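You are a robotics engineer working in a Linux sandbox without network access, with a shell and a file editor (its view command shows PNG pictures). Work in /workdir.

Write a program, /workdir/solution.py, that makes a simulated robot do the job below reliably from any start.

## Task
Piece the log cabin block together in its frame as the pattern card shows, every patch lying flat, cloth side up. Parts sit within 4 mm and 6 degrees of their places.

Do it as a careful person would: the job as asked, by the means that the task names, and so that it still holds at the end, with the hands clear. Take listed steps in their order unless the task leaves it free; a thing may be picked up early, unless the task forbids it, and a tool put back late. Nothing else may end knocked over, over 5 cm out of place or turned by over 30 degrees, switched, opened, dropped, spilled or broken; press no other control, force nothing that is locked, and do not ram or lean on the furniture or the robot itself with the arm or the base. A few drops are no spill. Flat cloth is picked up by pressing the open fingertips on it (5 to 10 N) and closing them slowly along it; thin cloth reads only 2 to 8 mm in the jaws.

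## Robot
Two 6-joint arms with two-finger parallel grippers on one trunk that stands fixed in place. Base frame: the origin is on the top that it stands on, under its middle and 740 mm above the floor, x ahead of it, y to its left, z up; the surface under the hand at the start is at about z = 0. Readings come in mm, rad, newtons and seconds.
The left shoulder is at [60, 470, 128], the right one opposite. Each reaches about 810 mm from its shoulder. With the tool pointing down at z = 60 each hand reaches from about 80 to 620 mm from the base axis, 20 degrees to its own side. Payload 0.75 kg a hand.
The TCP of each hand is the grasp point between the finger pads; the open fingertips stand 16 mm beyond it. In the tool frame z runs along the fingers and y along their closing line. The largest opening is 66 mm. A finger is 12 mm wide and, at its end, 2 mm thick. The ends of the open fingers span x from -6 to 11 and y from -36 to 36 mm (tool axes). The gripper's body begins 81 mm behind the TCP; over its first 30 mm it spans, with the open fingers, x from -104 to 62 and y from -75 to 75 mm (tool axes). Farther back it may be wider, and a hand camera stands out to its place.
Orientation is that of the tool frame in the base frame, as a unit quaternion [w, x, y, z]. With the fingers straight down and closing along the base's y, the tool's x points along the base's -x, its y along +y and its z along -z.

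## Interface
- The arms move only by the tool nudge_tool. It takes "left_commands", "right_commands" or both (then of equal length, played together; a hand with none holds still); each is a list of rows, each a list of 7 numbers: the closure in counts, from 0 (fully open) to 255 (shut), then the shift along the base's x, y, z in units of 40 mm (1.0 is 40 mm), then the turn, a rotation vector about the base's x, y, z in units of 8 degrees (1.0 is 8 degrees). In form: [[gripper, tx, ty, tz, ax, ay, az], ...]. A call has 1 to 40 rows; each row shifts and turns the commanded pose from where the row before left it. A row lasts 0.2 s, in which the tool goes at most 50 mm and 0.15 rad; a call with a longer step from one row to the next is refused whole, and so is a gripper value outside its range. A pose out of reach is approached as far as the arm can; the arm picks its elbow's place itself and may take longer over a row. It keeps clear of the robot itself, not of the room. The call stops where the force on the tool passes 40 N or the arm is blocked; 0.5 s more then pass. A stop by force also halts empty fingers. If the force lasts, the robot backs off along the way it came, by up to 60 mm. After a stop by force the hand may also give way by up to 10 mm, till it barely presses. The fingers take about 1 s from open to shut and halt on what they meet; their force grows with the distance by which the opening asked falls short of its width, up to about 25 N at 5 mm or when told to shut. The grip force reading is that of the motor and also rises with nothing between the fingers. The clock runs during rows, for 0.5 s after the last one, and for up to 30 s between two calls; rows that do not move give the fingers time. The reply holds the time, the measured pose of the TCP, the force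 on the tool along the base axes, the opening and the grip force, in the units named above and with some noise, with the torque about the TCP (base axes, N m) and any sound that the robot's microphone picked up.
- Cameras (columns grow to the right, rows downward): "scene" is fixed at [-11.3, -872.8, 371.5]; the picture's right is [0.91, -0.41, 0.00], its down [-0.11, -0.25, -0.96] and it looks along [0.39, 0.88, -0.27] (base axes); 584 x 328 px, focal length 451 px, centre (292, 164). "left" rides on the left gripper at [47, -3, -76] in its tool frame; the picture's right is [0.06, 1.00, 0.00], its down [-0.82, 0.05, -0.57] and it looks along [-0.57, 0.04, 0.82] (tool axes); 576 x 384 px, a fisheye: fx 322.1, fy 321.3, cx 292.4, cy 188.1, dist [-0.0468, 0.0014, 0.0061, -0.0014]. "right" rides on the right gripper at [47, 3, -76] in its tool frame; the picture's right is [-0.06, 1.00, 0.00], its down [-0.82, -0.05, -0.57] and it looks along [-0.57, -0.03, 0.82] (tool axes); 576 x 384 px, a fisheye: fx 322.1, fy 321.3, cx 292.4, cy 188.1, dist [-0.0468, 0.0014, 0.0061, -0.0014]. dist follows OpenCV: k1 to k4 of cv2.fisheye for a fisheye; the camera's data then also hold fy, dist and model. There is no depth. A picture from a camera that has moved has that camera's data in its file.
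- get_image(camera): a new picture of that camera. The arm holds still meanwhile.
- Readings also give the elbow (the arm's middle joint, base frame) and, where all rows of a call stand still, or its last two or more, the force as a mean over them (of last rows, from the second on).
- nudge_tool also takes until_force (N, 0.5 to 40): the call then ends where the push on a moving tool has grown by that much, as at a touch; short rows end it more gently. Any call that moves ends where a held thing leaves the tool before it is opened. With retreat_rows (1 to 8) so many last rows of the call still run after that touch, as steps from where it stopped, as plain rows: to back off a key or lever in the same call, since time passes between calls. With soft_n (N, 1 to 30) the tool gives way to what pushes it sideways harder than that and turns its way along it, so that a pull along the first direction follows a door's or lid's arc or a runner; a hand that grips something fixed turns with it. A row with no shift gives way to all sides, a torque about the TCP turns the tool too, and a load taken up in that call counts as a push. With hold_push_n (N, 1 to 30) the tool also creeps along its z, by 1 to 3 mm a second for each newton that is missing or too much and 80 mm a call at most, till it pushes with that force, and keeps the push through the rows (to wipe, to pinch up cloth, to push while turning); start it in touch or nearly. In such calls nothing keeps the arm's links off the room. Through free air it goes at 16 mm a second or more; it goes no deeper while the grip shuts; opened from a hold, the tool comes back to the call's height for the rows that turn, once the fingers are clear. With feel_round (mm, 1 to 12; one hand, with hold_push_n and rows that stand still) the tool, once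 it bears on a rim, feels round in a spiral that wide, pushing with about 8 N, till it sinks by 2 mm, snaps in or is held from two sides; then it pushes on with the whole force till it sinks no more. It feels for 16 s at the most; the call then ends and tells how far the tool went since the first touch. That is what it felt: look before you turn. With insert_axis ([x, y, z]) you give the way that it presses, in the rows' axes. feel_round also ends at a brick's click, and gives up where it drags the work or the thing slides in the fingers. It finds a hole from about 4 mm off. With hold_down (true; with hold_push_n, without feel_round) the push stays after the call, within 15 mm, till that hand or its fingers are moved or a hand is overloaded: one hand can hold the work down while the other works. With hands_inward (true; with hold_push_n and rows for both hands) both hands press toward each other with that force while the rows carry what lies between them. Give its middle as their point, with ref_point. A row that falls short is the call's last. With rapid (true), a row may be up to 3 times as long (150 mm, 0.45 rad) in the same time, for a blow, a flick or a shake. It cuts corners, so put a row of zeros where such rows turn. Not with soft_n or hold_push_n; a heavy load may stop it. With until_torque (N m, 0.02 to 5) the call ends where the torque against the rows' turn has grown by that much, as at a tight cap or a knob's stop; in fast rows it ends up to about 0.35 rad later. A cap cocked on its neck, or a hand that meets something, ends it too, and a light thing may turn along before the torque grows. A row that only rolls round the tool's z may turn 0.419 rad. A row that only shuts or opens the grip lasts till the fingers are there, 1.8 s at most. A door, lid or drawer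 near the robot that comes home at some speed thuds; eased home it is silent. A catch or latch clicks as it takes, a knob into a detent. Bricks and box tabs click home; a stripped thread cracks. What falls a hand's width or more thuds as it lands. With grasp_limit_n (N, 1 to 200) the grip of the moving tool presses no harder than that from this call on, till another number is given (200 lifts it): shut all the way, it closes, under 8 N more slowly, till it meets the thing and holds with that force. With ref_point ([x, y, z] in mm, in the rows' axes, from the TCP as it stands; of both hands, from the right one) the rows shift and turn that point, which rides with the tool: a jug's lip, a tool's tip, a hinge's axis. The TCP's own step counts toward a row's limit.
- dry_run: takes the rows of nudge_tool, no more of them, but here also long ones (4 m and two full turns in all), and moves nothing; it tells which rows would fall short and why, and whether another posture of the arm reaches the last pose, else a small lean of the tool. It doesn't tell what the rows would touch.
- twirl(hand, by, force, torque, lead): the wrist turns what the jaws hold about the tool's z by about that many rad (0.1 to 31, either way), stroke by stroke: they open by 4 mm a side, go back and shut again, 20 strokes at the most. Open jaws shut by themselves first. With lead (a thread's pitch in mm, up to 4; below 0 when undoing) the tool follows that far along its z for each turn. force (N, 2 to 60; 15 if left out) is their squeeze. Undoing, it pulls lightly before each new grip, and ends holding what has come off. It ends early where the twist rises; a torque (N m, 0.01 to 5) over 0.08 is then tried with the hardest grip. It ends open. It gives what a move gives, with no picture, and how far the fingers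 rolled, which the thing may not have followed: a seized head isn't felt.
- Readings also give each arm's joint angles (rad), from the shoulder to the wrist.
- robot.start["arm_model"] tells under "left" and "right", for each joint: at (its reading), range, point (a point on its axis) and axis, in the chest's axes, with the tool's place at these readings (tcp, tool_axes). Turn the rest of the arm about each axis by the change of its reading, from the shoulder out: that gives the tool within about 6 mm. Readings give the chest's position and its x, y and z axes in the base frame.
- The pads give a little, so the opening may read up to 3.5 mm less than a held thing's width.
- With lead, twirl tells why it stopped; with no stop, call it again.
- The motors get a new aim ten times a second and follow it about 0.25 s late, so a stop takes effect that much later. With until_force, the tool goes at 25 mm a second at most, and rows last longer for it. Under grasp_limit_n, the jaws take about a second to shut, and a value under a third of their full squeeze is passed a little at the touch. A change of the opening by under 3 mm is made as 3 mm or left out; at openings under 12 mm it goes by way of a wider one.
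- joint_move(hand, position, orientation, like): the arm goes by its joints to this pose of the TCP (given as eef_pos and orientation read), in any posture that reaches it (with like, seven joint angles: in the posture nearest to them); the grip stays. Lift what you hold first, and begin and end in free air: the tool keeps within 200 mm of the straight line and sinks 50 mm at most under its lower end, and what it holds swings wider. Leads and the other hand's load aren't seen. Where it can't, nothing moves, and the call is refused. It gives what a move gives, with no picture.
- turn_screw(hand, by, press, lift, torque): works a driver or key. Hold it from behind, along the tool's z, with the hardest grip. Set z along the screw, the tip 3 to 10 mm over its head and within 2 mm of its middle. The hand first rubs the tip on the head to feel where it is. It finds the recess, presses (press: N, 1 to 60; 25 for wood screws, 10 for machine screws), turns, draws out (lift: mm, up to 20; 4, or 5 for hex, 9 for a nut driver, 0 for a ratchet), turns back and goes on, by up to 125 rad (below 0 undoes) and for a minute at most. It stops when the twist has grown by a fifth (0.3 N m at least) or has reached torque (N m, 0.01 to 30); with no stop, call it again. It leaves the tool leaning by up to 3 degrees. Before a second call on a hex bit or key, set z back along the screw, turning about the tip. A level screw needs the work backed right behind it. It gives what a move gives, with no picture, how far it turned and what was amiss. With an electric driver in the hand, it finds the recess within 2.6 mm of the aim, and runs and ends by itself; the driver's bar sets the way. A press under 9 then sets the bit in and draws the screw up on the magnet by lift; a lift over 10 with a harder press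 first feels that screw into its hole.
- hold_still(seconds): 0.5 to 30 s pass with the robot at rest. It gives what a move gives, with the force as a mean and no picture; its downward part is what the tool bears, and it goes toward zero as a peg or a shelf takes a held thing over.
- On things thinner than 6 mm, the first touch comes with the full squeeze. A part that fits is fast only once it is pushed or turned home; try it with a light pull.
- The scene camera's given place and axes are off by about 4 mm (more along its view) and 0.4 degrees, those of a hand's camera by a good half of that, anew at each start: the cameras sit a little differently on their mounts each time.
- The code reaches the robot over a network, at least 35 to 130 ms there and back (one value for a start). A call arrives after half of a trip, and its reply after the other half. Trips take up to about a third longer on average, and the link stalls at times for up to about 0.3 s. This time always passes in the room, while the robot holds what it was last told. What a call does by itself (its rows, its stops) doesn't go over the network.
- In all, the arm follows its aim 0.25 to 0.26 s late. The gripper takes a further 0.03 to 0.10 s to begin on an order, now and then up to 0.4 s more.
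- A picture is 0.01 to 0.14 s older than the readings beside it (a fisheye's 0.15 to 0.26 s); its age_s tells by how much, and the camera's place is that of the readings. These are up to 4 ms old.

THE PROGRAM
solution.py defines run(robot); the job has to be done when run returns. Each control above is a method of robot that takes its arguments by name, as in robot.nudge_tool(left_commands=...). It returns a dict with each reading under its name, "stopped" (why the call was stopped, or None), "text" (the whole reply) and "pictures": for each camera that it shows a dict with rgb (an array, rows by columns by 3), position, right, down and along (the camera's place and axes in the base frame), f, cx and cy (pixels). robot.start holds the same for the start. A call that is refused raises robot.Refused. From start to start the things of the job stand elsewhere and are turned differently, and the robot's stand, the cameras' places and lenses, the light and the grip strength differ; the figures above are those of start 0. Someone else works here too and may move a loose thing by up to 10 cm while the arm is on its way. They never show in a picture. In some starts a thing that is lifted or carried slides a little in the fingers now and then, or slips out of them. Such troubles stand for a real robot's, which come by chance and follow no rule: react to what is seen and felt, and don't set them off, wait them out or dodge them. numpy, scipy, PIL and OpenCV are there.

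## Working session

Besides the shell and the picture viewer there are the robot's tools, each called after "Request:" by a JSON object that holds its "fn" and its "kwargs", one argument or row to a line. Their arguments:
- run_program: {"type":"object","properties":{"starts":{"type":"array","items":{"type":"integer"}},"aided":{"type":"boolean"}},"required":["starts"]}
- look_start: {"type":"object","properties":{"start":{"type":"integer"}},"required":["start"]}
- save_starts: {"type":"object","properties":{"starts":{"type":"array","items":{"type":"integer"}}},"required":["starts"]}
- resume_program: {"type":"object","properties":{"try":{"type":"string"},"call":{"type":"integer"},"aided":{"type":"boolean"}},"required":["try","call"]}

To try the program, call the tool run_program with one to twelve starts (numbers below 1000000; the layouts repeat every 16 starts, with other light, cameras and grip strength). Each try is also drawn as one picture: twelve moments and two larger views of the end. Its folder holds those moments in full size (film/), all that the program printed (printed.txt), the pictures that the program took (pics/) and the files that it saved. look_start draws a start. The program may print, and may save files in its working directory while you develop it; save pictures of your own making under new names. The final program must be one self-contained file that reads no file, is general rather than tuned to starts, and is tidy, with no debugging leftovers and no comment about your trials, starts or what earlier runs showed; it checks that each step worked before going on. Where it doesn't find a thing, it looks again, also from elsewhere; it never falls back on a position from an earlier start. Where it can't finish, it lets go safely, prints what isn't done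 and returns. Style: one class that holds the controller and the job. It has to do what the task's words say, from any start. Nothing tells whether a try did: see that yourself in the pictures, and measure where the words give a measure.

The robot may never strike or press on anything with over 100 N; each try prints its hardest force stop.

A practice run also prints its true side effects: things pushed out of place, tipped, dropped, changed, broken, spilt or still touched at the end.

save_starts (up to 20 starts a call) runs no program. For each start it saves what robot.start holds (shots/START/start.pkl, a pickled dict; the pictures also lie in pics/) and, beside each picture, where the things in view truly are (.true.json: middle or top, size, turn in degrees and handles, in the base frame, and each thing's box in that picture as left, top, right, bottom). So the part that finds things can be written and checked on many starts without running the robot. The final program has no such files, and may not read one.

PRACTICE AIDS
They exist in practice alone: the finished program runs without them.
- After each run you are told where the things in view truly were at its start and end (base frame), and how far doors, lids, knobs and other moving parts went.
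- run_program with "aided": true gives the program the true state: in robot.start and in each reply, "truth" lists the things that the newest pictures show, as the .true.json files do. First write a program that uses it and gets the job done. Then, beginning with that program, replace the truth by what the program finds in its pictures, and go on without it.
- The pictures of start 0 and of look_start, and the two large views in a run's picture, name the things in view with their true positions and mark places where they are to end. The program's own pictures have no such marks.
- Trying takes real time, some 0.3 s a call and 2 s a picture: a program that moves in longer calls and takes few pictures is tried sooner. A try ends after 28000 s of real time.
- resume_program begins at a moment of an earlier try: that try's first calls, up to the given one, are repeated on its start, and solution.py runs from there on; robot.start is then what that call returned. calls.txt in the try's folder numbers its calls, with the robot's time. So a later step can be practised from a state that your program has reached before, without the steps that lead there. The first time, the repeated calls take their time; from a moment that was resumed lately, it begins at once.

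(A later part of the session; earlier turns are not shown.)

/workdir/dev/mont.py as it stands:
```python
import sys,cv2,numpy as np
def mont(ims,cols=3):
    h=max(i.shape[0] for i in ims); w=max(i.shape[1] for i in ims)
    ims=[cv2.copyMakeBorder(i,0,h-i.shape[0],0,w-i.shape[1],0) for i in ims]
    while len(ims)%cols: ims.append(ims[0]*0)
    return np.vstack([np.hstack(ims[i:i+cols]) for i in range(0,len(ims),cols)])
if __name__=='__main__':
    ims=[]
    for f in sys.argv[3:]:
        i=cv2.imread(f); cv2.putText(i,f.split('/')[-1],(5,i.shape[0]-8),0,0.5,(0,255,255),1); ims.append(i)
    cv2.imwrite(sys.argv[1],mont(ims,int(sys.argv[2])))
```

View /workdir/pics/a.png

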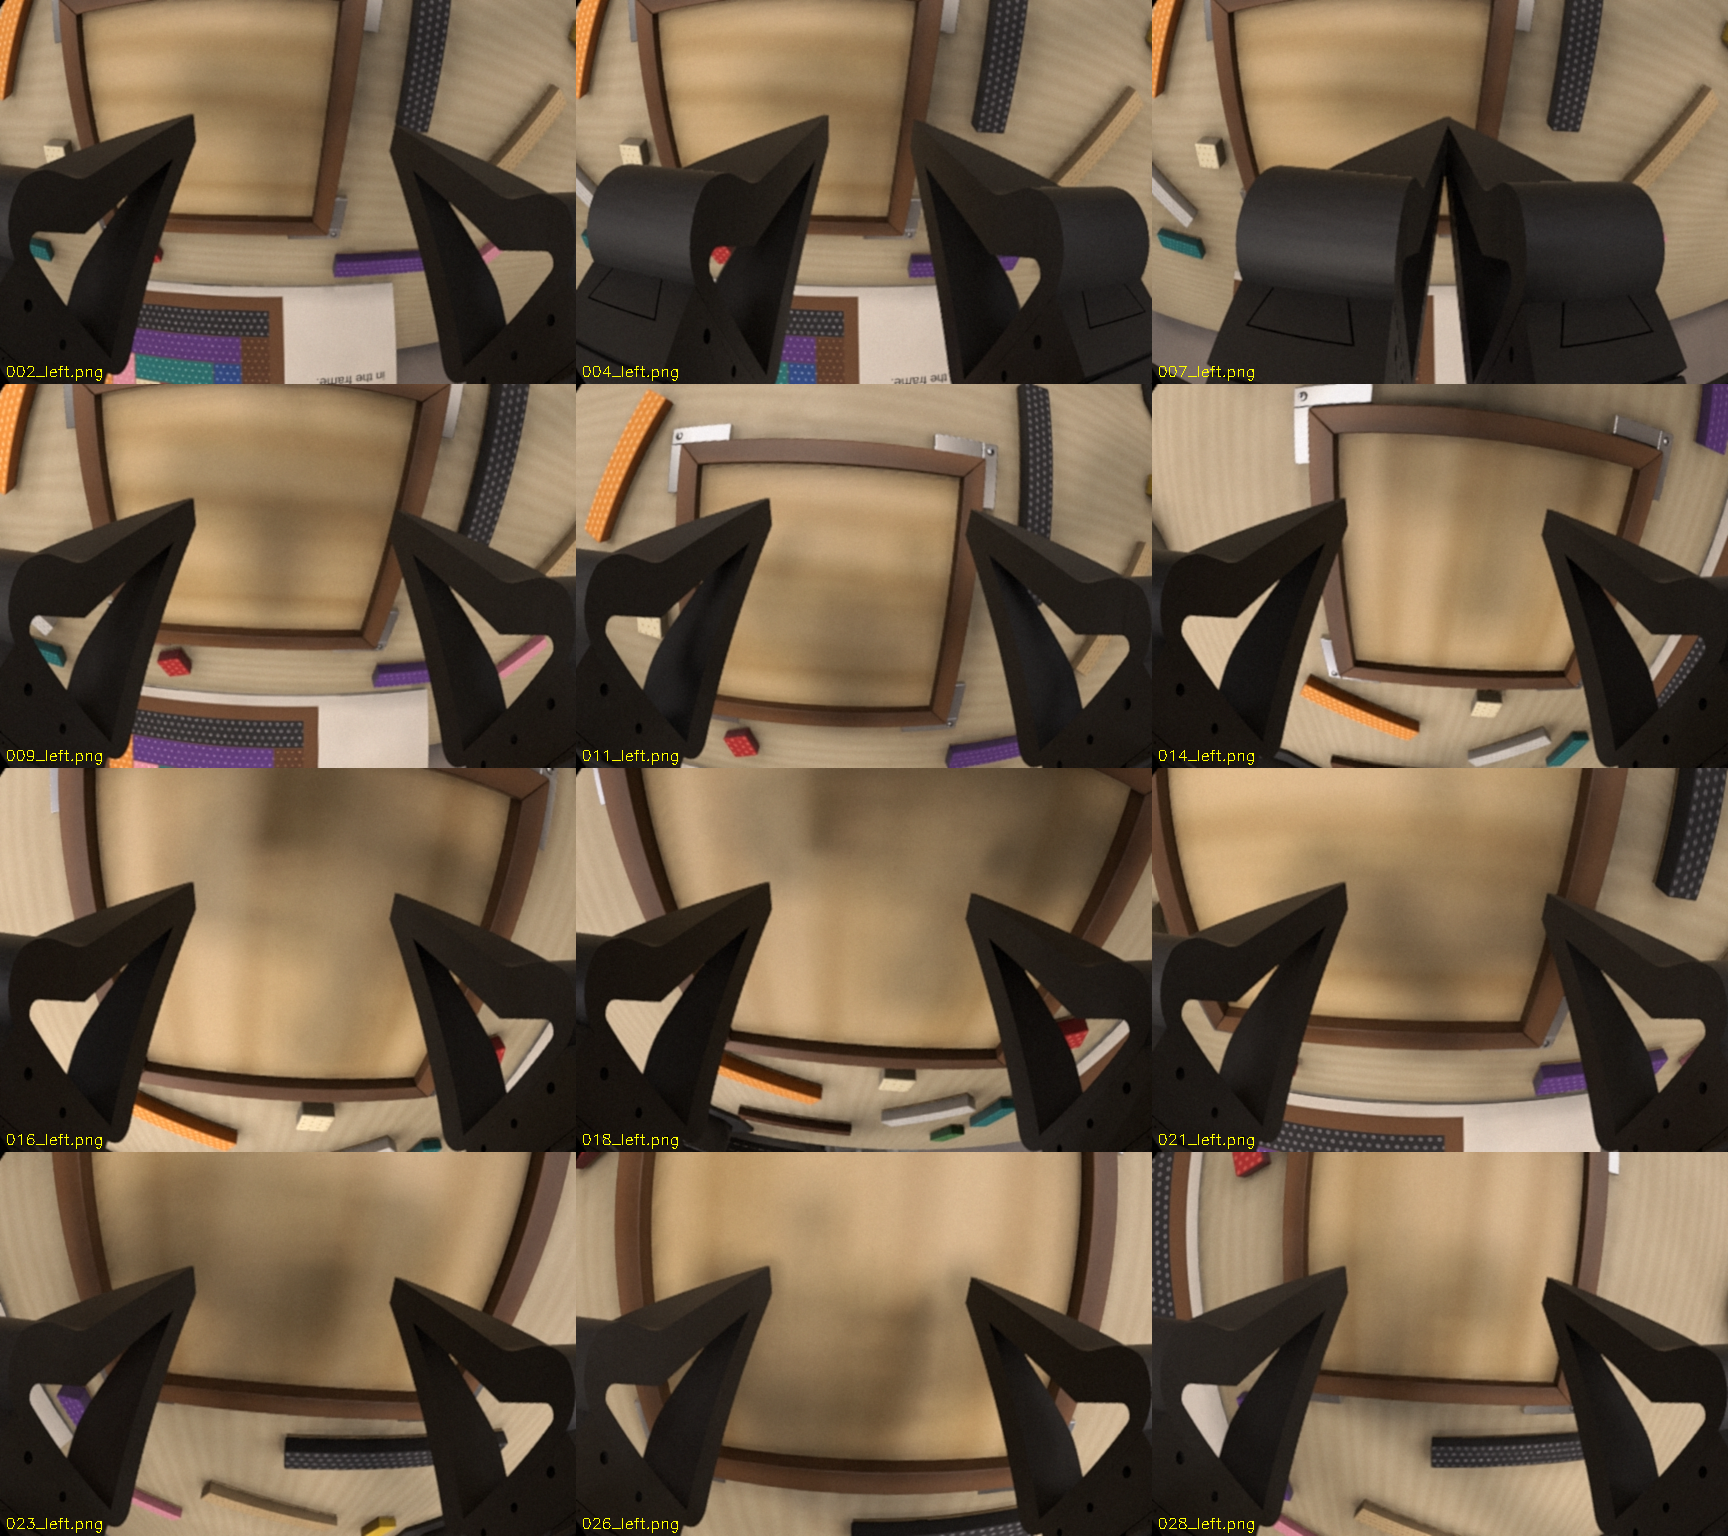

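```bash
cd /workdir; cat > dev/kin.py <<'E'
import numpy as np
from scipy.spatial.transform import Rotation as Ro
def rot(v): return Ro.from_rotvec(v).as_matrix()
class Kin:
    def __init__(s,start,h):
        m=start['arm_model'][h]; k=[0,1,3,4,5,6]; c=np.array(start['chest position'])
        s.at=np.array(m['at'])[k]; s.P=np.array(m['point'])[k]+c; s.A=np.array(m['axis'])[k]; s.A/=np.linalg.norm(s.A,axis=1)[:,None]
        s.tcp=np.array(m['tcp'])+c; u,_,v=np.linalg.svd(np.array(m['tool_axes']).T); s.R=u@v
    def fk(s,q):
        R=np.eye(3); t=np.zeros(3); P=[];A=[]
        for i in range(6):
            p=R@s.P[i]+t; a=R@s.A[i]; P.append(p);A.append(a)
            r=rot(a*(q[i]-s.at[i])); R=r@R; t=r@(t-p)+p
        p=R@s.tcp+t; P=np.array(P);A=np.array(A)
        return p,R@s.R,np.vstack([np.cross(A,p-P).T,A.T]),P,A
    def ik(s,p,R,q):
        q=np.array(q,float)
        for _ in range(30):
            a,B,J,_,_=s.fk(q); e=np.r_[p-a,Ro.from_matrix(R@B.T).as_rotvec()]
            q+=np.linalg.solve(J,e)
            if np.abs(e).max()<1e-6: break
        return q
E
python3 - <<'E'
import sys; sys.path.insert(0,'dev')
from kin import *
import pickle
np.set_printoptions(suppress=True,linewidth=200,precision=1)
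L=pickle.load(open('runs/003_start0/log.pkl','rb'))
K=Kin(L[0][2],'left'); prev=None
for k,a,r in L[1:]:
    if k!='move': continue
    q=np.array(r['left_joint angles'])[[0,1,3,4,5,6]]
    qc=K.ik(a['p'],a['R'],q); p=K.fk(q)[0]
    print(a['tag'],np.round(q,2).tolist(),'dcmd',(qc-prev)*1e3 if prev is not None else'','q-qc',(q-qc)*1e3,'fk',p-r['left_eef_pos']); prev=qc
E
```

```text
 [1.04, 0.43, 1.18, 0.0, 1.55, 1.03] dcmd  q-qc [-1.3 14.7 -3.9 -0.6  9.2 -7.4] fk [ 0.1  0.1 -0. ]
 [1.04, 0.42, 1.19, 0.0, 1.54, 1.04] dcmd [ 0.  0. -0. -0.  0.  0.] q-qc [-1.3  9.7  5.1 -0.6  2.2 -2.4] fk [0.1 0.2 0.2]
 [1.04, 0.42, 1.19, -0.0, 1.54, 1.04] dcmd [ 0. -0.  0. -0.  0. -0.] q-qc [-1.3  7.7  5.1 -3.6  2.2 -2.4] fk [0.4 0.2 0.6]
 [1.08, 0.55, 1.12, 0.0, 1.47, 1.08] dcmd [ 39.6 153.3 -85.5   0.  -67.9  39.6] q-qc [ -0.9 -15.6  15.5  -0.7  -1.9   0. ] fk [-0.  -0.  -0.1]
 [0.95, 0.78, 0.67, 0.37, 1.93, 1.04] dcmd [-134.6  234.7 -456.9  375.9  463.6  -41.5] q-qc [ -0.3 -18.2  22.4  -4.6  -7.5   1.6] fk [ 0.3  0.6 -0.3]
 [0.96, 0.45, 1.28, 0.02, 1.45, -0.61] dcmd [   19.4  -376.8   658.7  -377.1  -522.9 -1644.4] q-qc [ -7.7  24.6 -20.2  23.5  35.4  -7.1] fk [0.4 0.3 0.4]
 [0.96, 0.66, 1.14, 0.02, 1.37, -0.62] dcmd [  -3.7  239.8 -169.8   -0.   -70.    -3.6] q-qc [-6.  -9.2  2.6 23.5 30.4 -8.4] fk [0.1 0.1 0.7]
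 [0.89, 0.55, 1.39, 0.21, 1.06, -0.77] dcmd [ -61.2 -140.7  270.8  190.3 -329.  -145.7] q-qc [ -8.8  23.5 -16.2  18.2  43.4 -12.7] fk [0.3 0.1 0.3]
 [0.96, 0.64, 1.17, 0.0, 1.33, 0.96] dcmd [  60.9  140.9 -271.3 -189.1  329.  1716. ] q-qc [ -3.7 -28.5  38.1   1.4 -17.6  -2.7] fk [0.4 0.  0.4]
 [1.0, 0.76, 0.95, -0.02, 1.44, 2.57] dcmd [  31.1  106.7 -194.4   -0.2   86.6 1602. ] q-qc [  4.1 -11.2  12.5 -19.4  12.8   6.3] fk [-0.3 -0.5 -0.2]
 [0.93, 0.58, 1.35, 0.22, 0.98, 2.4] dcmd [ -75.7 -206.4  413.1  257.2 -472.1 -196.1] q-qc [  9.8  13.2   1.4 -34.5  20.9  33.4] fk [-0.2  0.2 -0.3]
 [0.93, 0.52, 1.13, 0.2, 1.26, 2.46] dcmd [  -0.   -75.6 -213.5  -35.3  281.1   76.9] q-qc [  9.8  24.9 -12.  -25.2  25.8  19.5] fk [ 0.1 -0.2 -0.2]
 [0.99, 0.6, 1.23, 0.0, 1.31, 0.99] dcmd [   76.5   132.5    71.3  -221.6    70.9 -1450.9] q-qc [ -3.7 -22.6  15.7   1.4  -1.1  -1.6] fk [0.2 0.2 0.3]
hy0 [0.99, 0.6, 1.23, 0.0, 1.31, 0.99] dcmd [-3.3  4.1 -7.2 -0.   3.2 -3.3] q-qc [ -0.4 -22.7  22.9   2.4  -4.2  -1.4] fk [0.2 0.2 0.2]
hy0 [0.99, 0.61, 1.22, 0.0, 1.31, 0.98] dcmd [-3.2  4.1 -7.3 -0.   3.2 -3.2] q-qc [  0.8 -23.8  27.2   2.4  -5.4  -2.1] fk [-0.1  0.5 -0.2]
hy0 [0.99, 0.61, 1.22, 0.0, 1.31, 0.98] dcmd [-3.2  4.2 -7.4 -0.   3.2 -3.2] q-qc [  2.  -26.   30.6   2.4  -8.7   0.1] fk [0.1 0.2 0.4]
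hy0 [0.98, 0.62, 1.21, 0.0, 1.32, 0.98] dcmd [-3.2  4.2 -7.5 -0.   3.3 -3.2] q-qc [  2.3 -23.2  26.1   2.4  -5.   -0.7] fk [-0.2  0.3 -0.1]
hy0 [0.98, 0.62, 1.2, 0.0, 1.32, 0.98] dcmd [-3.2  4.3 -7.6 -0.   3.3 -3.2] q-qc [  3.5 -23.5  28.7   2.4  -8.3  -0.5] fk [ 0.  -0.  -0.2]
hy0 [0.98, 0.62, 1.2, 0.0, 1.32, 0.97] dcmd [-3.2  4.3 -7.7 -0.   3.4 -3.2] q-qc [  1.7 -24.8  31.4   2.4 -10.7  -3.3] fk [ 0.2  0.  -0.2]
hy0 [0.98, 0.62, 1.2, 0.0, 1.32, 0.97] dcmd [ 3.2 -4.3  7.7  0.  -3.4  3.2] q-qc [ -1.5 -20.5  23.7   2.4  -5.3  -6.5] fk [ 0.   0.4 -0.2]
hy0 [0.98, 0.62, 1.2, 0.0, 1.32, 0.97] dcmd [ 3.2 -4.3  7.6  0.  -3.3  3.2] q-qc [ -4.7 -16.2  17.1   2.4  -2.   -7.7] fk [ 0.4 -0.2  0.7]
hy0 [0.98, 0.62, 1.2, 0.0, 1.32, 0.97] dcmd [ 3.2 -4.2  7.5  0.  -3.3  3.2] q-qc [ -7.  -12.   16.6   2.4  -0.7  -8.9] fk [0.6 0.2 0.2]
hy0 [0.98, 0.62, 1.21, 0.0, 1.32, 0.98] dcmd [ 3.2 -4.2  7.4  0.  -3.2  3.2] q-qc [-4.2 -7.8 16.2  2.4 -0.4 -9.1] fk [-0.3 -0.6  0.5]
hy0 [0.99, 0.62, 1.22, 0.0, 1.31, 0.98] dcmd [ 3.2 -4.1  7.3  0.  -3.2  3.2] q-qc [-4.4 -3.7 15.9  2.4  0.8 -8.4] fk [-0.3 -0.3  0.4]
hy0 [0.99, 0.62, 1.23, 0.0, 1.31, 0.98] dcmd [ 3.3 -4.1  7.2  0.  -3.2  3.3] q-qc [-5.7  0.4 15.7  2.4 -1.1 -8.6] fk [ 0.2 -0.1  0.3]
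hy0 [0.99, 0.62, 1.23, 0.0, 1.31, 0.99] dcmd [ 3.3 -4.   7.1  0.  -3.1  3.3] q-qc [-6.   4.4 13.5  2.4  2.  -7.9] fk [0.3 0.4 0.1]
hy0 [0.99, 0.62, 1.24, 0.0, 1.31, 0.99] dcmd [ 3.3 -4.   7.1  0.  -3.1  3.3] q-qc [-7.3  6.4 13.5  2.4  2.1 -9.2] fk [0.3 0.6 0.1]
hy0 [1.0, 0.62, 1.24, 0.0, 1.3, 1.0] dcmd [ 3.3 -4.   7.   0.  -3.   3.3] q-qc [-5.6  5.4 13.5  2.4  1.1 -7.5] fk [ 0.1 -0.1  0.5]
hy0 [1.0, 0.61, 1.25, 0.0, 1.3, 1.0] dcmd [ 3.3 -3.9  6.9  0.  -3.   3.3] q-qc [-4.9  6.3 13.6  2.4  2.1 -8.8] fk [-0.1 -0.1  0. ]
hy0 [1.0, 0.61, 1.25, 0.0, 1.3, 1.0] dcmd [-3.3  3.9 -6.9 -0.   3.  -3.3] q-qc [-1.6  2.4 20.5  2.4 -0.9 -5.5] fk [-0.  -0.1 -0.2]
hy0 [1.0, 0.61, 1.25, 0.0, 1.3, 1.0] dcmd [-3.3  4.  -7.  -0.   3.  -3.3] q-qc [ 1.7 -1.6 27.5  2.4 -3.9 -2.2] fk [-0.1 -0.1 -0.4]
hy0 [1.0, 0.61, 1.24, 0.0, 1.3, 1.0] dcmd [-3.3  4.  -7.1 -0.   3.1 -3.3] q-qc [ 3.  -7.6 27.5  2.4 -7.  -0.9] fk [-0.3  0.   0.4]
hy0 [1.0, 0.61, 1.24, 0.0, 1.3, 0.99] dcmd [-3.3  4.  -7.1 -0.   3.1 -3.3] q-qc [  1.3 -11.6  27.7   2.4  -8.1  -1.6] fk [ 0.2 -0.5  0.5]
hy1 [1.0, 0.61, 1.24, 0.0, 1.3, 0.99] dcmd [-2.1 -6.2 11.  -0.  -4.8 -2.1] q-qc [ 3.4 -5.4 16.7  2.4 -3.3 -0.5] fk [-0.  -0.6  0.4]
hy1 [0.99, 0.61, 1.25, 0.0, 1.3, 0.99] dcmd [-2.1 -6.2 10.9 -0.  -4.7 -2.2] q-qc [ 1.6  0.7 14.9  2.4 -0.6 -2.3] fk [-0.  -0.1  0.2]
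hy1 [0.99, 0.61, 1.25, 0.0, 1.3, 0.98] dcmd [-2.2 -6.1 10.7 -0.  -4.6 -2.2] q-qc [ 0.7  6.8 11.1  2.4  3.  -2.2] fk [-0.1  0.2 -0. ]
hy1 [0.99, 0.6, 1.27, 0.0, 1.29, 0.98] dcmd [-2.2 -6.  10.6 -0.  -4.6 -2.2] q-qc [ 0.9  5.9 14.5  2.4  0.6 -1. ] fk [ 0.4 -0.   0.5]
hy1 [0.98, 0.6, 1.28, 0.0, 1.29, 0.98] dcmd [-2.2 -6.  10.5 -0.  -4.5 -2.2] q-qc [ 1.1  6.9 13.   2.4  1.1 -2.8] fk [ 0.4 -0.2 -0. ]
hy1 [0.98, 0.6, 1.28, 0.0, 1.28, 0.98] dcmd [-2.2 -5.9 10.4 -0.  -4.5 -2.2] q-qc [ 2.3  8.8 11.6  2.4  2.6 -0.6] fk [-0.   0.4 -0.1]
hy1 [0.98, 0.6, 1.28, 0.0, 1.28, 0.98] dcmd [  2.2   5.9 -10.4   0.    4.5   2.2] q-qc [ 0.1  2.9 22.   2.4 -1.9 -2.8] fk [-0.   0.4 -0.3]
hy1 [0.98, 0.59, 1.28, 0.0, 1.29, 0.98] dcmd [  2.2   6.  -10.5   0.    4.5   2.2] q-qc [-2.1 -5.1 25.5  2.4 -5.4 -5. ] fk [ 0.4 -0.   0.4]
hy1 [0.98, 0.59, 1.27, 0.0, 1.29, 0.98] dcmd [  2.2   6.  -10.6   0.    4.6   2.2] q-qc [ -4.3 -11.2  29.1   2.4  -8.   -7.2] fk [0.3 0.1 0.5]
hy1 [0.98, 0.59, 1.26, 0.0, 1.29, 0.98] dcmd [  2.2   6.1 -10.7   0.    4.6   2.2] q-qc [ -5.4 -17.3  30.9   2.4  -8.6  -7.3] fk [-0.1 -0.1  0.6]
hy1 [0.99, 0.59, 1.25, 0.0, 1.3, 0.98] dcmd [  2.1   6.2 -10.9   0.    4.7   2.2] q-qc [ -5.6 -23.4  27.7   2.4  -6.3  -7.5] fk [0.3 0.4 0.4]
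hy1 [0.99, 0.6, 1.24, 0.0, 1.3, 0.98] dcmd [  2.1   6.2 -11.    0.    4.8   2.1] q-qc [ -5.7 -25.6  27.7   2.4  -8.1  -8.6] fk [ 0.  -0.2  0.8]
hy1 [0.99, 0.61, 1.23, 0.0, 1.31, 0.99] dcmd [  2.1   6.3 -11.1   0.    4.8   2.1] q-qc [ -5.8 -22.9  26.8   2.4  -7.9  -8.7] fk [ 0.1 -0.2  0.1]
hy1 [1.0, 0.61, 1.22, 0.0, 1.31, 0.99] dcmd [  2.1   6.3 -11.2   0.    4.9   2.1] q-qc [ -2.9 -26.2  29.    2.4  -7.8  -6.8] fk [-0.1 -0.2  0.4]
hy1 [1.0, 0.62, 1.2, 0.0, 1.32, 0.99] dcmd [  2.1   6.4 -11.4   0.    5.    2.1] q-qc [ -3.  -23.6  28.4   2.4  -8.8  -7.9] fk [-0.3 -0.3  0. ]
hy1 [1.0, 0.62, 1.19, 0.0, 1.32, 0.99] dcmd [  2.1   6.5 -11.5   0.    5.1   2.1] q-qc [ -4.1 -23.1  29.9   2.4  -8.9  -8. ] fk [-0.1  0.2 -0.6]
hy1 [1.0, 0.62, 1.19, 0.0, 1.32, 0.99] dcmd [-2.1 -6.5 11.5 -0.  -5.1 -2.1] q-qc [ -2.  -16.6  16.4   2.4  -3.8  -5.9] fk [ 0.3 -0.2  0. ]
hy1 [1.0, 0.62, 1.2, 0.0, 1.32, 0.99] dcmd [-2.1 -6.4 11.4 -0.  -5.  -2.1] q-qc [  0.1 -10.2  12.    2.4   1.2  -3.8] fk [0.2 0.  0.2]
hy1 [1.0, 0.62, 1.21, 0.0, 1.32, 0.99] dcmd [-2.1 -6.3 11.2 -0.  -4.9 -2.1] q-qc [ 2.2 -3.9 14.8  2.4  1.1 -1.7] fk [-0.1 -0.1 -0.1]
hy1 [1.0, 0.62, 1.22, 0.0, 1.31, 0.99] dcmd [-2.1 -6.3 11.1 -0.  -4.8 -2.1] q-qc [ 3.3  2.4 13.7  2.4  0.9 -1.6] fk [ 0.1 -0.2 -0. ]
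hy2 [1.0, 0.62, 1.23, 0.0, 1.31, 0.99] dcmd [-0.  -2.  -3.4 -0.   5.4  0. ] q-qc [ 1.3  2.4 21.1  2.4 -6.5 -1.6] fk [0.2 0.2 0.5]
hy2 [1.0, 0.62, 1.23, 0.0, 1.31, 0.99] dcmd [-0.  -1.9 -3.5 -0.   5.4  0. ] q-qc [ 1.3  4.3 24.6  2.4 -8.9 -1.6] fk [0.2 0.2 0.1]
hy2 [1.0, 0.62, 1.23, 0.0, 1.32, 0.99] dcmd [-0.  -1.9 -3.5 -0.   5.4  0. ] q-qc [  1.3   6.2  26.1   2.4 -10.3  -1.6] fk [ 0.4 -0.1  0.4]
hy2 [1.0, 0.62, 1.22, 0.0, 1.32, 0.99] dcmd [-0.  -1.9 -3.6 -0.   5.4  0. ] q-qc [ 1.3  8.  26.7  2.4 -6.7 -2.6] fk [-0.5 -0.  -0.3]
hy2 [1.0, 0.62, 1.22, 0.0, 1.33, 0.99] dcmd [-0.  -1.8 -3.6 -0.   5.5  0. ] q-qc [ 1.3  4.9 28.3  2.4 -9.2 -2.6] fk [-0.1 -0.1  0.5]
hy2 [1.0, 0.62, 1.22, 0.0, 1.34, 0.99] dcmd [-0.  -1.8 -3.7 -0.   5.5  0. ] q-qc [ 1.3  6.7 27.   2.4 -7.7 -2.6] fk [-0.5 -0.2 -0. ]
hy2 [1.0, 0.62, 1.22, 0.0, 1.34, 0.99] dcmd [ 0.   1.8  3.7  0.  -5.5 -0. ] q-qc [ 1.3  2.9 23.3  2.4 -2.2 -2.6] fk [-0.5  0.1  0.3]
hy2 [1.0, 0.62, 1.21, 0.0, 1.33, 0.99] dcmd [ 0.   1.8  3.6  0.  -5.5 -0. ] q-qc [ 1.3  1.  17.7  2.4  1.3 -2.6] fk [-0.2 -0.4  0.7]
hy2 [1.0, 0.62, 1.22, 0.0, 1.33, 0.99] dcmd [ 0.   1.9  3.6  0.  -5.4 -0. ] q-qc [ 1.3 -0.8 16.1  2.4  3.7 -2.6] fk [-0.7  0.2  0.1]
hy2 [0.99, 0.62, 1.22, 0.0, 1.32, 0.99] dcmd [ 0.   1.9  3.5  0.  -5.4 -0. ] q-qc [-0.7 -2.7 13.6  2.4  2.1 -2.6] fk [ 0.6 -0.   0.4]
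hy2 [0.99, 0.62, 1.22, 0.0, 1.32, 0.99] dcmd [ 0.   1.9  3.5  0.  -5.4 -0. ] q-qc [-0.7 -4.6 12.1  2.4  2.5 -2.6] fk [0.6 0.  0.3]
hy2 [0.99, 0.62, 1.22, 0.0, 1.31, 0.99] dcmd [ 0.   2.   3.4  0.  -5.4 -0. ] q-qc [-0.7 -6.6 12.7  2.4  3.9 -2.6] fk [ 0.4  0.3 -0.3]
hy2 [0.99, 0.62, 1.23, 0.0, 1.3, 0.99] dcmd [ 0.   2.   3.4  0.  -5.4 -0. ] q-qc [-0.7 -8.6 16.3  2.4 -0.7 -2.6] fk [0.5 0.1 0.1]
hy2 [0.99, 0.62, 1.23, 0.0, 1.3, 0.99] dcmd [ 0.   2.   3.3  0.  -5.3 -0. ] q-qc [ -0.7 -10.7  16.    2.4   0.6  -2.6] fk [ 0.3  0.5 -0.4]
hy2 [0.99, 0.62, 1.23, 0.0, 1.29, 0.99] dcmd [ 0.   2.1  3.2  0.  -5.3 -0. ] q-qc [ -0.7 -12.7  14.8   2.4  -1.1  -2.6] fk [0.5 0.1 0.1]
hy2 [0.99, 0.62, 1.24, 0.0, 1.29, 0.99] dcmd [ 0.   2.1  3.2  0.  -5.3 -0. ] q-qc [ -0.7 -14.9  13.6   2.4   1.2  -2.6] fk [ 0.2  0.5 -0.2]
hy2 [0.99, 0.62, 1.24, 0.0, 1.29, 0.99] dcmd [-0.  -2.1 -3.2 -0.   5.3  0. ] q-qc [ -0.7 -12.7  16.8   2.4  -4.1  -2.6] fk [ 0.2  0.5 -0.1]
hy2 [0.99, 0.62, 1.24, 0.0, 1.29, 0.99] dcmd [-0.  -2.1 -3.2 -0.   5.3  0. ] q-qc [ -0.7 -10.7  20.    2.4  -9.4  -2.6] fk [ 0.2  0.4 -0.1]
hy2 [0.99, 0.62, 1.24, 0.0, 1.3, 0.99] dcmd [-0.  -2.  -3.3 -0.   5.3  0. ] q-qc [-0.7 -8.6 23.3  2.4 -9.7 -2.6] fk [ 0.4  0.2 -0.1]
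hy2 [0.99, 0.61, 1.24, 0.0, 1.3, 0.99] dcmd [-0.  -2.  -3.4 -0.   5.4  0. ] q-qc [ -0.7  -8.6  26.7   2.4 -10.1  -2.6] fk [0.1 0.3 0.6]
```

```bash
cd /workdir; python3 - <<'E'
import cv2,numpy as np
ims=[cv2.imread(f'runs/003_start0/pics/{n}_left.png') for n in ['002','004','007','011']]
out=[]
for im in ims:
    g=(255*(im/255.)**0.6).astype(np.uint8)
    g=cv2.resize(g,None,fx=1.6,fy=1.6,interpolation=cv2.INTER_CUBIC)
    for x in range(0,576,50): cv2.line(g,(int(x*1.6),0),(int(x*1.6),8),(0,255,255),1); cv2.putText(g,str(x),(int(x*1.6),20),0,0.4,(0,255,255),1)
    for y in range(0,384,50): cv2.line(g,(0,int(y*1.6)),(8,int(y*1.6)),(0,255,255),1); cv2.putText(g,str(y),(10,int(y*1.6)),0,0.4,(0,255,255),1)
    out.append(g)
cv2.imwrite('pics/a.png',np.vstack([np.hstack(out[:2]),np.hstack(out[2:])]))
import pickle
L=pickle.load(open('runs/003_start0/log.pkl','rb'))
r=[r for k,a,r in L if k=='pic'][0]
print({k:v for k,v in r.items() if k not in('pictures','truth')}, r['truth'][:2], {k:v for k,v in r['pictures']['left'].items() if k!='rgb'})
E
head -20 runs/003_start0/calls.txt | cut -c1-200; ls -l --time-style=full-iso runs/003_start0 | head; python3 -c "import torch" ; pip list 2>/dev/null | head -40
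```

```text
{'stopped': None, 'text': 'taken', 'taken': ''} [{'name': 'red patch square', 'centre': [516.0, -73.0, 9.0], 'size': [27.0, 27.0, 18.0], 'yaw': -160.0, 'tilt': 0, 'foot_top_z': [0.0, 18.0]}, {'name': 'cream patch square', 'centre': [390.0, -148.0, 9.0], 'size': [27.0, 27.0, 18.0], 'yaw': 84.0, 'tilt': 0, 'foot_top_z': [0.0, 18.0]}] {'position': array([253.5,  56.7, 241.2]), 'right': array([-0.0524,  0.9985,  0.0181]), 'down': array([0.8225, 0.0328, 0.5678]), 'along': array([ 0.5663,  0.0447, -0.823 ]), 'f': 322.1, 'cx': 292.4, 'cy': 188.1, 'fy': 321.3, 'dist': array([-0.0468,  0.0014,  0.0061, -0.0014]), 'model': 'fisheye', 'age_s': 0.18}
1 1.6 s nudge_tool
2 1.7 s get_image
3 3.9 s nudge_tool
4 4.0 s get_image
5 6.1 s nudge_tool
6 6.2 s get_image
7 7.8 s nudge_tool
8 7.9 s get_image
9 9.7 s nudge_tool
10 9.9 s get_image
11 13.7 s nudge_tool
12 13.8 s get_image
13 15.4 s nudge_tool
14 15.5 s get_image
15 17.1 s nudge_tool
16 17.2 s get_image
17 21.0 s nudge_tool
18 21.1 s get_image
19 24.9 s nudge_tool
20 25.0 s get_image
total 11240
-rw-r--r-- 1 agent agent     1772 1970-01-01 00:00:00.000000000 +0000 calls.txt
drwxr-xr-x 2 agent agent     4096 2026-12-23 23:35:44.677702891 +0000 film
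-rw-r--r-- 1 agent agent  1259128 1970-01-01 00:00:00.000000000 +0000 film.png
-rw-r--r-- 1 agent agent 10216088 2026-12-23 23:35:36.421702496 +0000 log.pkl
drwxr-xr-x 2 agent agent     4096 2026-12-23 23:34:50.940678737 +0000 pics
-rw-r--r-- 1 agent agent    10078 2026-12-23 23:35:36.413702496 +0000 printed.txt
-rw-r--r-- 1 agent agent     3119 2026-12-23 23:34:08.580672186 +0000 solution.pyTraceback (most recent call last):
  File "<string>", line 1, in <module>
    import torch
ModuleNotFoundError: No module named 'torch'
```

View /workdir/pics/a.png

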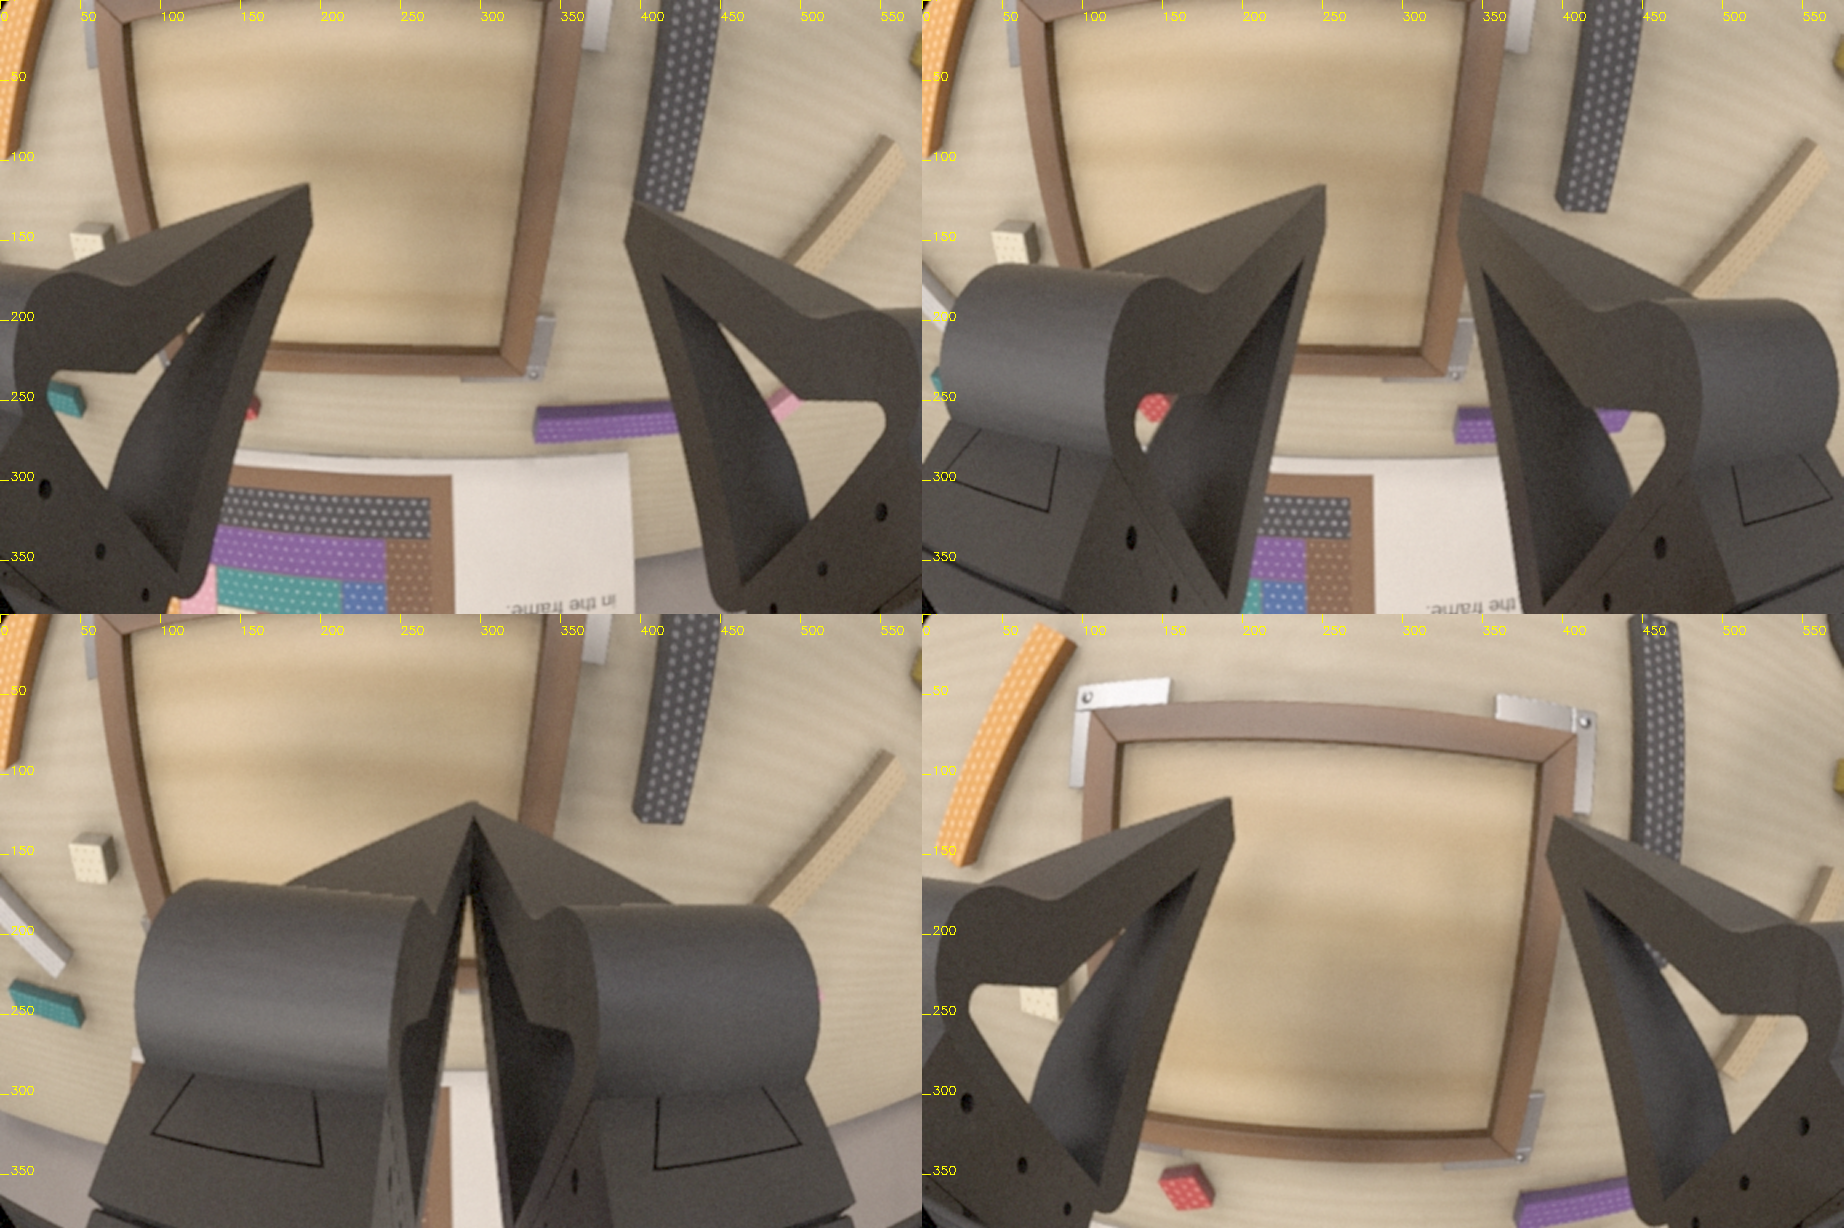

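```bash
cd /workdir; cat > dev/v0.py <<'E'
import numpy as np, cv2, pickle
from scipy.spatial.transform import Rotation as Ro
from scipy.optimize import least_squares
from kin import *
np.set_printoptions(suppress=True,linewidth=200,precision=2)
def proj(pic,Pc):
    r=np.hypot(Pc[...,0],Pc[...,1])+1e-9; th=np.arctan2(r,Pc[...,2]); k=pic['dist']; t2=th*th
    d=th*(1+t2*(k[0]+t2*(k[1]+t2*(k[2]+t2*k[3]))))/r
    return np.stack([pic['cx']+pic['f']*Pc[...,0]*d,pic['cy']+pic['fy']*Pc[...,1]*d],-1)
def unproj(pic,uv):
    uv=np.array(uv,float); x=(uv[...,0]-pic['cx'])/pic['f']; y=(uv[...,1]-pic['cy'])/pic['fy']; d=np.hypot(x,y)+1e-12; th=d.copy(); k=pic['dist']
    for _ in range(10):
        t2=th*th; th=d/(1+t2*(k[0]+t2*(k[1]+t2*(k[2]+t2*k[3]))))
    return np.stack([x/d*np.sin(th),y/d*np.sin(th),np.cos(th)],-1)
def campose(pic):
    u,_,v=np.linalg.svd(np.array([pic['right'],pic['down'],pic['along']]).T); return np.array(pic['position'],float),u@v
def toolpose(r,h):
    q=r[h+'_orientation']; return np.array(r[h+'_eef_pos'],float),Ro.from_quat([q[1],q[2],q[3],q[0]]).as_matrix()
E
cat > dev/t1.py <<'E'
from v0 import *
L=pickle.load(open('../runs/003_start0/log.pkl','rb'))
P=[(a,r['pictures']['left']) for k,a,r in L if k=='pic']
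M=[]
for a,pic in P:
    c,C=campose(pic); p,R=toolpose(a['last'],'left'); M.append((R.T@(c-p),R.T@C))
t=np.mean([m[0] for m in M],0); Rm=Ro.from_matrix([m[1] for m in M]).mean().as_matrix(); print(t,Rm.T,np.std([m[0] for m in M],0))
pic=P[0][1]
def tri(obs,sgn):
    f=lambda X: np.concatenate([proj(pic,(X+[0,sgn*w/2,0]-t)@Rm)-uv for w,uv in obs])
    s=least_squares(f,[0,0,0.]); print(s.x,s.fun)
tri([(65.9,(192.5,115)),(27,(252.5,116)),(0,(295,117))],-1)
tri([(65.9,(195,140)),(27,(252,142))],-1)
tri([(65.9,(394,126)),(27,(338,120)),(0,(296,117))],1)
tri([(65.9,(390,150)),(27,(335,147))],1)
print('neck');tri([(65.9,(83,179)),(27,(180,184)),(0,(270,186))],-1)
print('cyl in');tri([(65.9,(45,171)),(27,(155,175)),(0,(260,177))],-1)
print('cyl out');tri([(27,(50,166)),(0,(130,167))],-1)
print('cyl out2');tri([(27,(11,235)),(0,(85,235))],-1)
print('hole');tri([(65.9,(63,345)),(27,(131,336))],-1)
print('inner');tri([(65.9,(110,358)),(27,(191,373))],-1)
E
cd dev; python3 t1.py
```

```text
[ 47.33  -2.94 -76.62] [[ 0.06  1.    0.  ]
 [-0.82  0.05 -0.58]
 [-0.57  0.03  0.82]] [0.37 0.32 0.15]
[ 8.78  0.17 16.73] [ 0.18 -0.28 -0.4  -0.3   0.21  0.57]
[-0.63  0.12 17.  ] [-0.    0.18  0.01 -0.18]
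[ 7.89  0.53 19.03] [ 0.16 -0.66 -0.22  0.18  0.09  0.45]
[-1.25  0.59 17.95] [-0.05  0.55  0.03 -0.53]
neck
[ 20.08  -4.78 -37.88] [-0.85 -0.6   1.51 -0.85 -0.84  1.33]
cyl in
[ 26.46  -5.47 -45.26] [ 0.86 -0.88 -1.16 -0.98  0.51  1.63]
cyl out
[ 29.03 -20.62 -47.96] [ 0.01 -0.59 -0.02  0.51]
cyl out2
[ 24.67 -24.42 -56.29] [ 1.52 -7.16 -0.97  6.07]
hole
[-21.37 -24.73 -48.71] [  4.53 -13.58  -3.01  12.64]
inner
[-16.68  -6.65 -53.86] [ 0.34 -1.21 -0.18  1.14]
```

```bash
cd /workdir/dev; cat > t2.py <<'E'
from v0 import *
from mont import mont
from scipy.ndimage import map_coordinates, gaussian_filter1d
L=pickle.load(open('../runs/003_start0/log.pkl','rb'))
P=[(a,r['pictures']['left']) for k,a,r in L if k=='pic']
tm=np.array([47.33,-2.94,-76.62]); 
FING=np.array([(8.5,0,17),(22,-25,-35),(29,-21,-48),(28,-27,-52),(20,-32,-56),(0,-70,-60),(-40,-70,-70),(-40,0,-70),(-18,0,-50),(-1.5,0,17)],float)
def fmask(pic,a):
    c,C=campose(pic); p,R=toolpose(a['last'],'left'); w=a['last']['left_width']
    m=np.zeros((384,576),np.uint8)
    for s in(1,-1):
        F=(FING-[0,w/2,0])*[1,s,1]; F=np.concatenate([np.linspace(F[i],F[(i+1)%len(F)],8) for i in range(len(F))])
        cv2.fillPoly(m,[proj(pic,(F@R.T+p-c)@C).round().astype(np.int32)],1)
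    return cv2.dilate(m,np.ones((15,15),np.uint8))>0
# points: side k, s along, kind -> (half, z)
def pts(k,s,half,z):
    n=np.stack([np.cos(k*np.pi/2),np.sin(k*np.pi/2),0*k],-1); t=np.stack([-n[:,1],n[:,0],0*k],-1)
    return np.array([360,5,0])+n*half[:,None]+t*s[:,None]+np.array([0,0,1])*z[:,None],n,t
def model(c,D):
    ho,hi,zt,zf=D; K=[];S=[];T=[]
    for k in range(4):
        n=np.array([np.cos(k*np.pi/2),np.sin(k*np.pi/2)]); d=(c[:2]-[360,5])@n
        for s in np.arange(-92,93,3.):
            K+= [k,k]; S+=[s,s*0.7 if d>ho else s]; T+=[1 if d<hi else 0, 3 if d>ho else 2]
            if d<hi-30: K+=[k];S+=[s];T+=[4]
    return np.array(K),np.array(S),np.array(T)
def X(K,S,T,D):
    ho,hi,zt,zf=D
    return pts(K,S,np.array([hi,hi,ho,ho,hi])[T],np.array([zt,zf,zt,0,zt])[T])
D=np.array([117,100,18,4.]); poses=[campose(p) for a,p in P]; 
for it,rng in enumerate([30,30,15,8,4,3,3,3]):
    obs=[]
    for (a,pic),(c,C) in zip(P,poses):
        K,S,T=model(c,D); 
        if rng>4: K,S,T=K[T<4],S[T<4],T[T<4]
        x,n,t=X(K,S,T,D); u=proj(pic,(x-c)@C); tt=proj(pic,(x+t-c)@C)-u; nn=proj(pic,(x+n-c)@C)-u
        N=np.stack([-tt[:,1],tt[:,0]],-1); N/=np.linalg.norm(N,axis=1)[:,None]; N*=np.sign((N*nn).sum(1))[:,None]
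        o=np.arange(-rng-3,rng+3.1,0.5); U=u[:,None]+N[:,None]*o[None,:,None]
        g=cv2.GaussianBlur(pic['rgb'][...,1].astype(float),(0,0),0.7)
        pr=map_coordinates(g,[U[...,1],U[...,0]],order=1,mode='nearest'); m=map_coordinates(fmask(pic,a).astype(float),[U[...,1],U[...,0]],order=0,cval=1)>0
        d=gaussian_filter1d(pr,1.5,order=1,axis=1)*np.array([-1,-1,1,1,1])[T][:,None]; d[m]=0; d[:,:6]=0; d[:,-6:]=0
        j=d.argmax(1).clip(1,len(o)-2); i=np.arange(len(j)); ok=(d[i,j]>np.where(T==4,1.5,4))&(d[i,j-1]>0)&(d[i,j+1]>0)
        off=o[j]+0.25*(d[i,j-1]-d[i,j+1])/(d[i,j-1]+d[i,j+1]-2*d[i,j]-1e-9)
        obs.append((K[ok],S[ok],T[ok],(u+N*off[:,None])[ok],N[ok]))
    def res(v,i,D,b=0):
        c,C=poses[i]; c=c+v[:3]; C=rot(v[3:]/200)@C; K,S,T,u,N=obs[i]; c0,C0=campose(P[i][1])
        return np.r_[((proj(P[i][1],(X(K,S,T,D)[0]-c)@C)-u)*N).sum(1),(c-c0)/15,Ro.from_matrix(C@C0.T).as_rotvec()/0.1]
    if it<5: V=[least_squares(res,np.zeros(6),args=(i,D),loss='cauchy',f_scale=max(0.5,rng/8)).x for i in range(len(P))]
    else:
        s=least_squares(lambda v:np.concatenate([res(v[i*6:i*6+6],i,np.r_[117,v[-3:]]) for i in range(len(P))]),np.r_[np.zeros(6*len(P)),D[1:]],loss='cauchy',f_scale=0.5)
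        V=s.x[:-3].reshape(-1,6); D[1:]=s.x[-3:]; print(D,np.median(np.abs(s.fun)))
    poses=[(c+v[:3],rot(v[3:]/200)@C) for (c,C),v in zip(poses,V)]
ims=[];out=[]
for i,((a,pic),(c,C)) in enumerate(zip(P,poses)):
    c0,C0=campose(pic); p,R=toolpose(a['last'],'left'); dR=C@C0.T; pt=c+dR@(p-c0)
    print(i,len(obs[i][0]),'cam',c-c0,'tcp',pt-p,'rot',np.degrees(Ro.from_matrix(dR).as_rotvec()),'tool',np.degrees(R.T@Ro.from_matrix(dR).as_rotvec()),np.median(np.abs(res(np.zeros(6),i,D))).round(2))
    out.append((a['last']['left_joint angles'],c0,C0,c,C))
    im=pic['rgb'][...,::-1].copy(); im[fmask(pic,a),2]=120
    for u in proj(pic,(X(*obs[i][:3],D)[0]-c)@C): cv2.circle(im,tuple(u.round().astype(int).tolist()),0,(0,255,0))
    ims.append(im)
cv2.imwrite('../pics/a.png',mont(ims)); pickle.dump(out,open('t2.pkl','wb'))
E
python3 t2.py
```

```text
[117.    99.64  17.69   7.54] 0.1639381206957886
[117.    99.53  17.07   7.31] 0.1496972197348747
[117.    99.54  17.04   7.26] 0.14558039497318442
0 364 cam [-0.77 -2.44  0.38] tcp [1.71 2.57 2.38] rot [ 3.06 -1.97  1.14] tool [-3.06 -1.93 -1.21] 0.2
1 287 cam [ 0.42 -3.95  1.26] tcp [2.48 1.59 3.06] rot [ 3.4  -1.66  1.23] tool [-3.39 -1.64 -1.28] 0.2
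2 218 cam [ 0.58  2.29 -0.93] tcp [2.44 6.08 0.54] rot [ 2.04 -1.5   1.29] tool [-2.04 -1.48 -1.33] 0.1
3 372 cam [ 0.93 -0.65 -0.02] tcp [3.21 3.5  1.74] rot [ 2.59 -1.79  0.85] tool [-2.59 -1.79 -0.85] 0.14
4 455 cam [ 1.31 -1.84 -0.78] tcp [ 3.45  3.88 -0.1 ] rot [ 3.59 -1.43  0.69] tool [-2.97 -1.45 -2.12] 0.15
5 373 cam [2.88 0.39 3.56] tcp [4.75 4.25 1.47] rot [ 2.79 -0.96  0.72] tool [-0.96  2.76 -0.85] 0.14
6 305 cam [ 1.89 -0.18  3.35] tcp [3.6  3.62 1.22] rot [ 2.77 -0.95  0.53] tool [-0.96  2.75 -0.62] 0.13
7 296 cam [1.48 0.66 1.46] tcp [ 1.5   3.77 -1.48] rot [ 2.74 -0.21 -0.21] tool [-0.17  2.75  0.13] 0.15
8 271 cam [ 2.75 -1.2  -0.15] tcp [4.13 3.04 1.  ] rot [ 2.78 -1.08  0.65] tool [-2.78 -1.09 -0.64] 0.15
9 296 cam [ 4.12 -0.62 -1.33] tcp [4.45 3.11 1.24] rot [ 2.91 -1.    1.08] tool [ 0.97 -2.91 -1.08] 0.15
10 284 cam [ 2.08 -1.21 -3.39] tcp [ 2.16  3.08 -2.17] rot [ 2.83 -0.05 -0.02] tool [ 0.06 -2.83  0.02] 0.12
11 349 cam [ 3.93 -0.49 -3.3 ] tcp [ 3.68  3.94 -2.02] rot [ 2.96 -0.05  0.75] tool [ 0.28 -2.95 -0.73] 0.12
```

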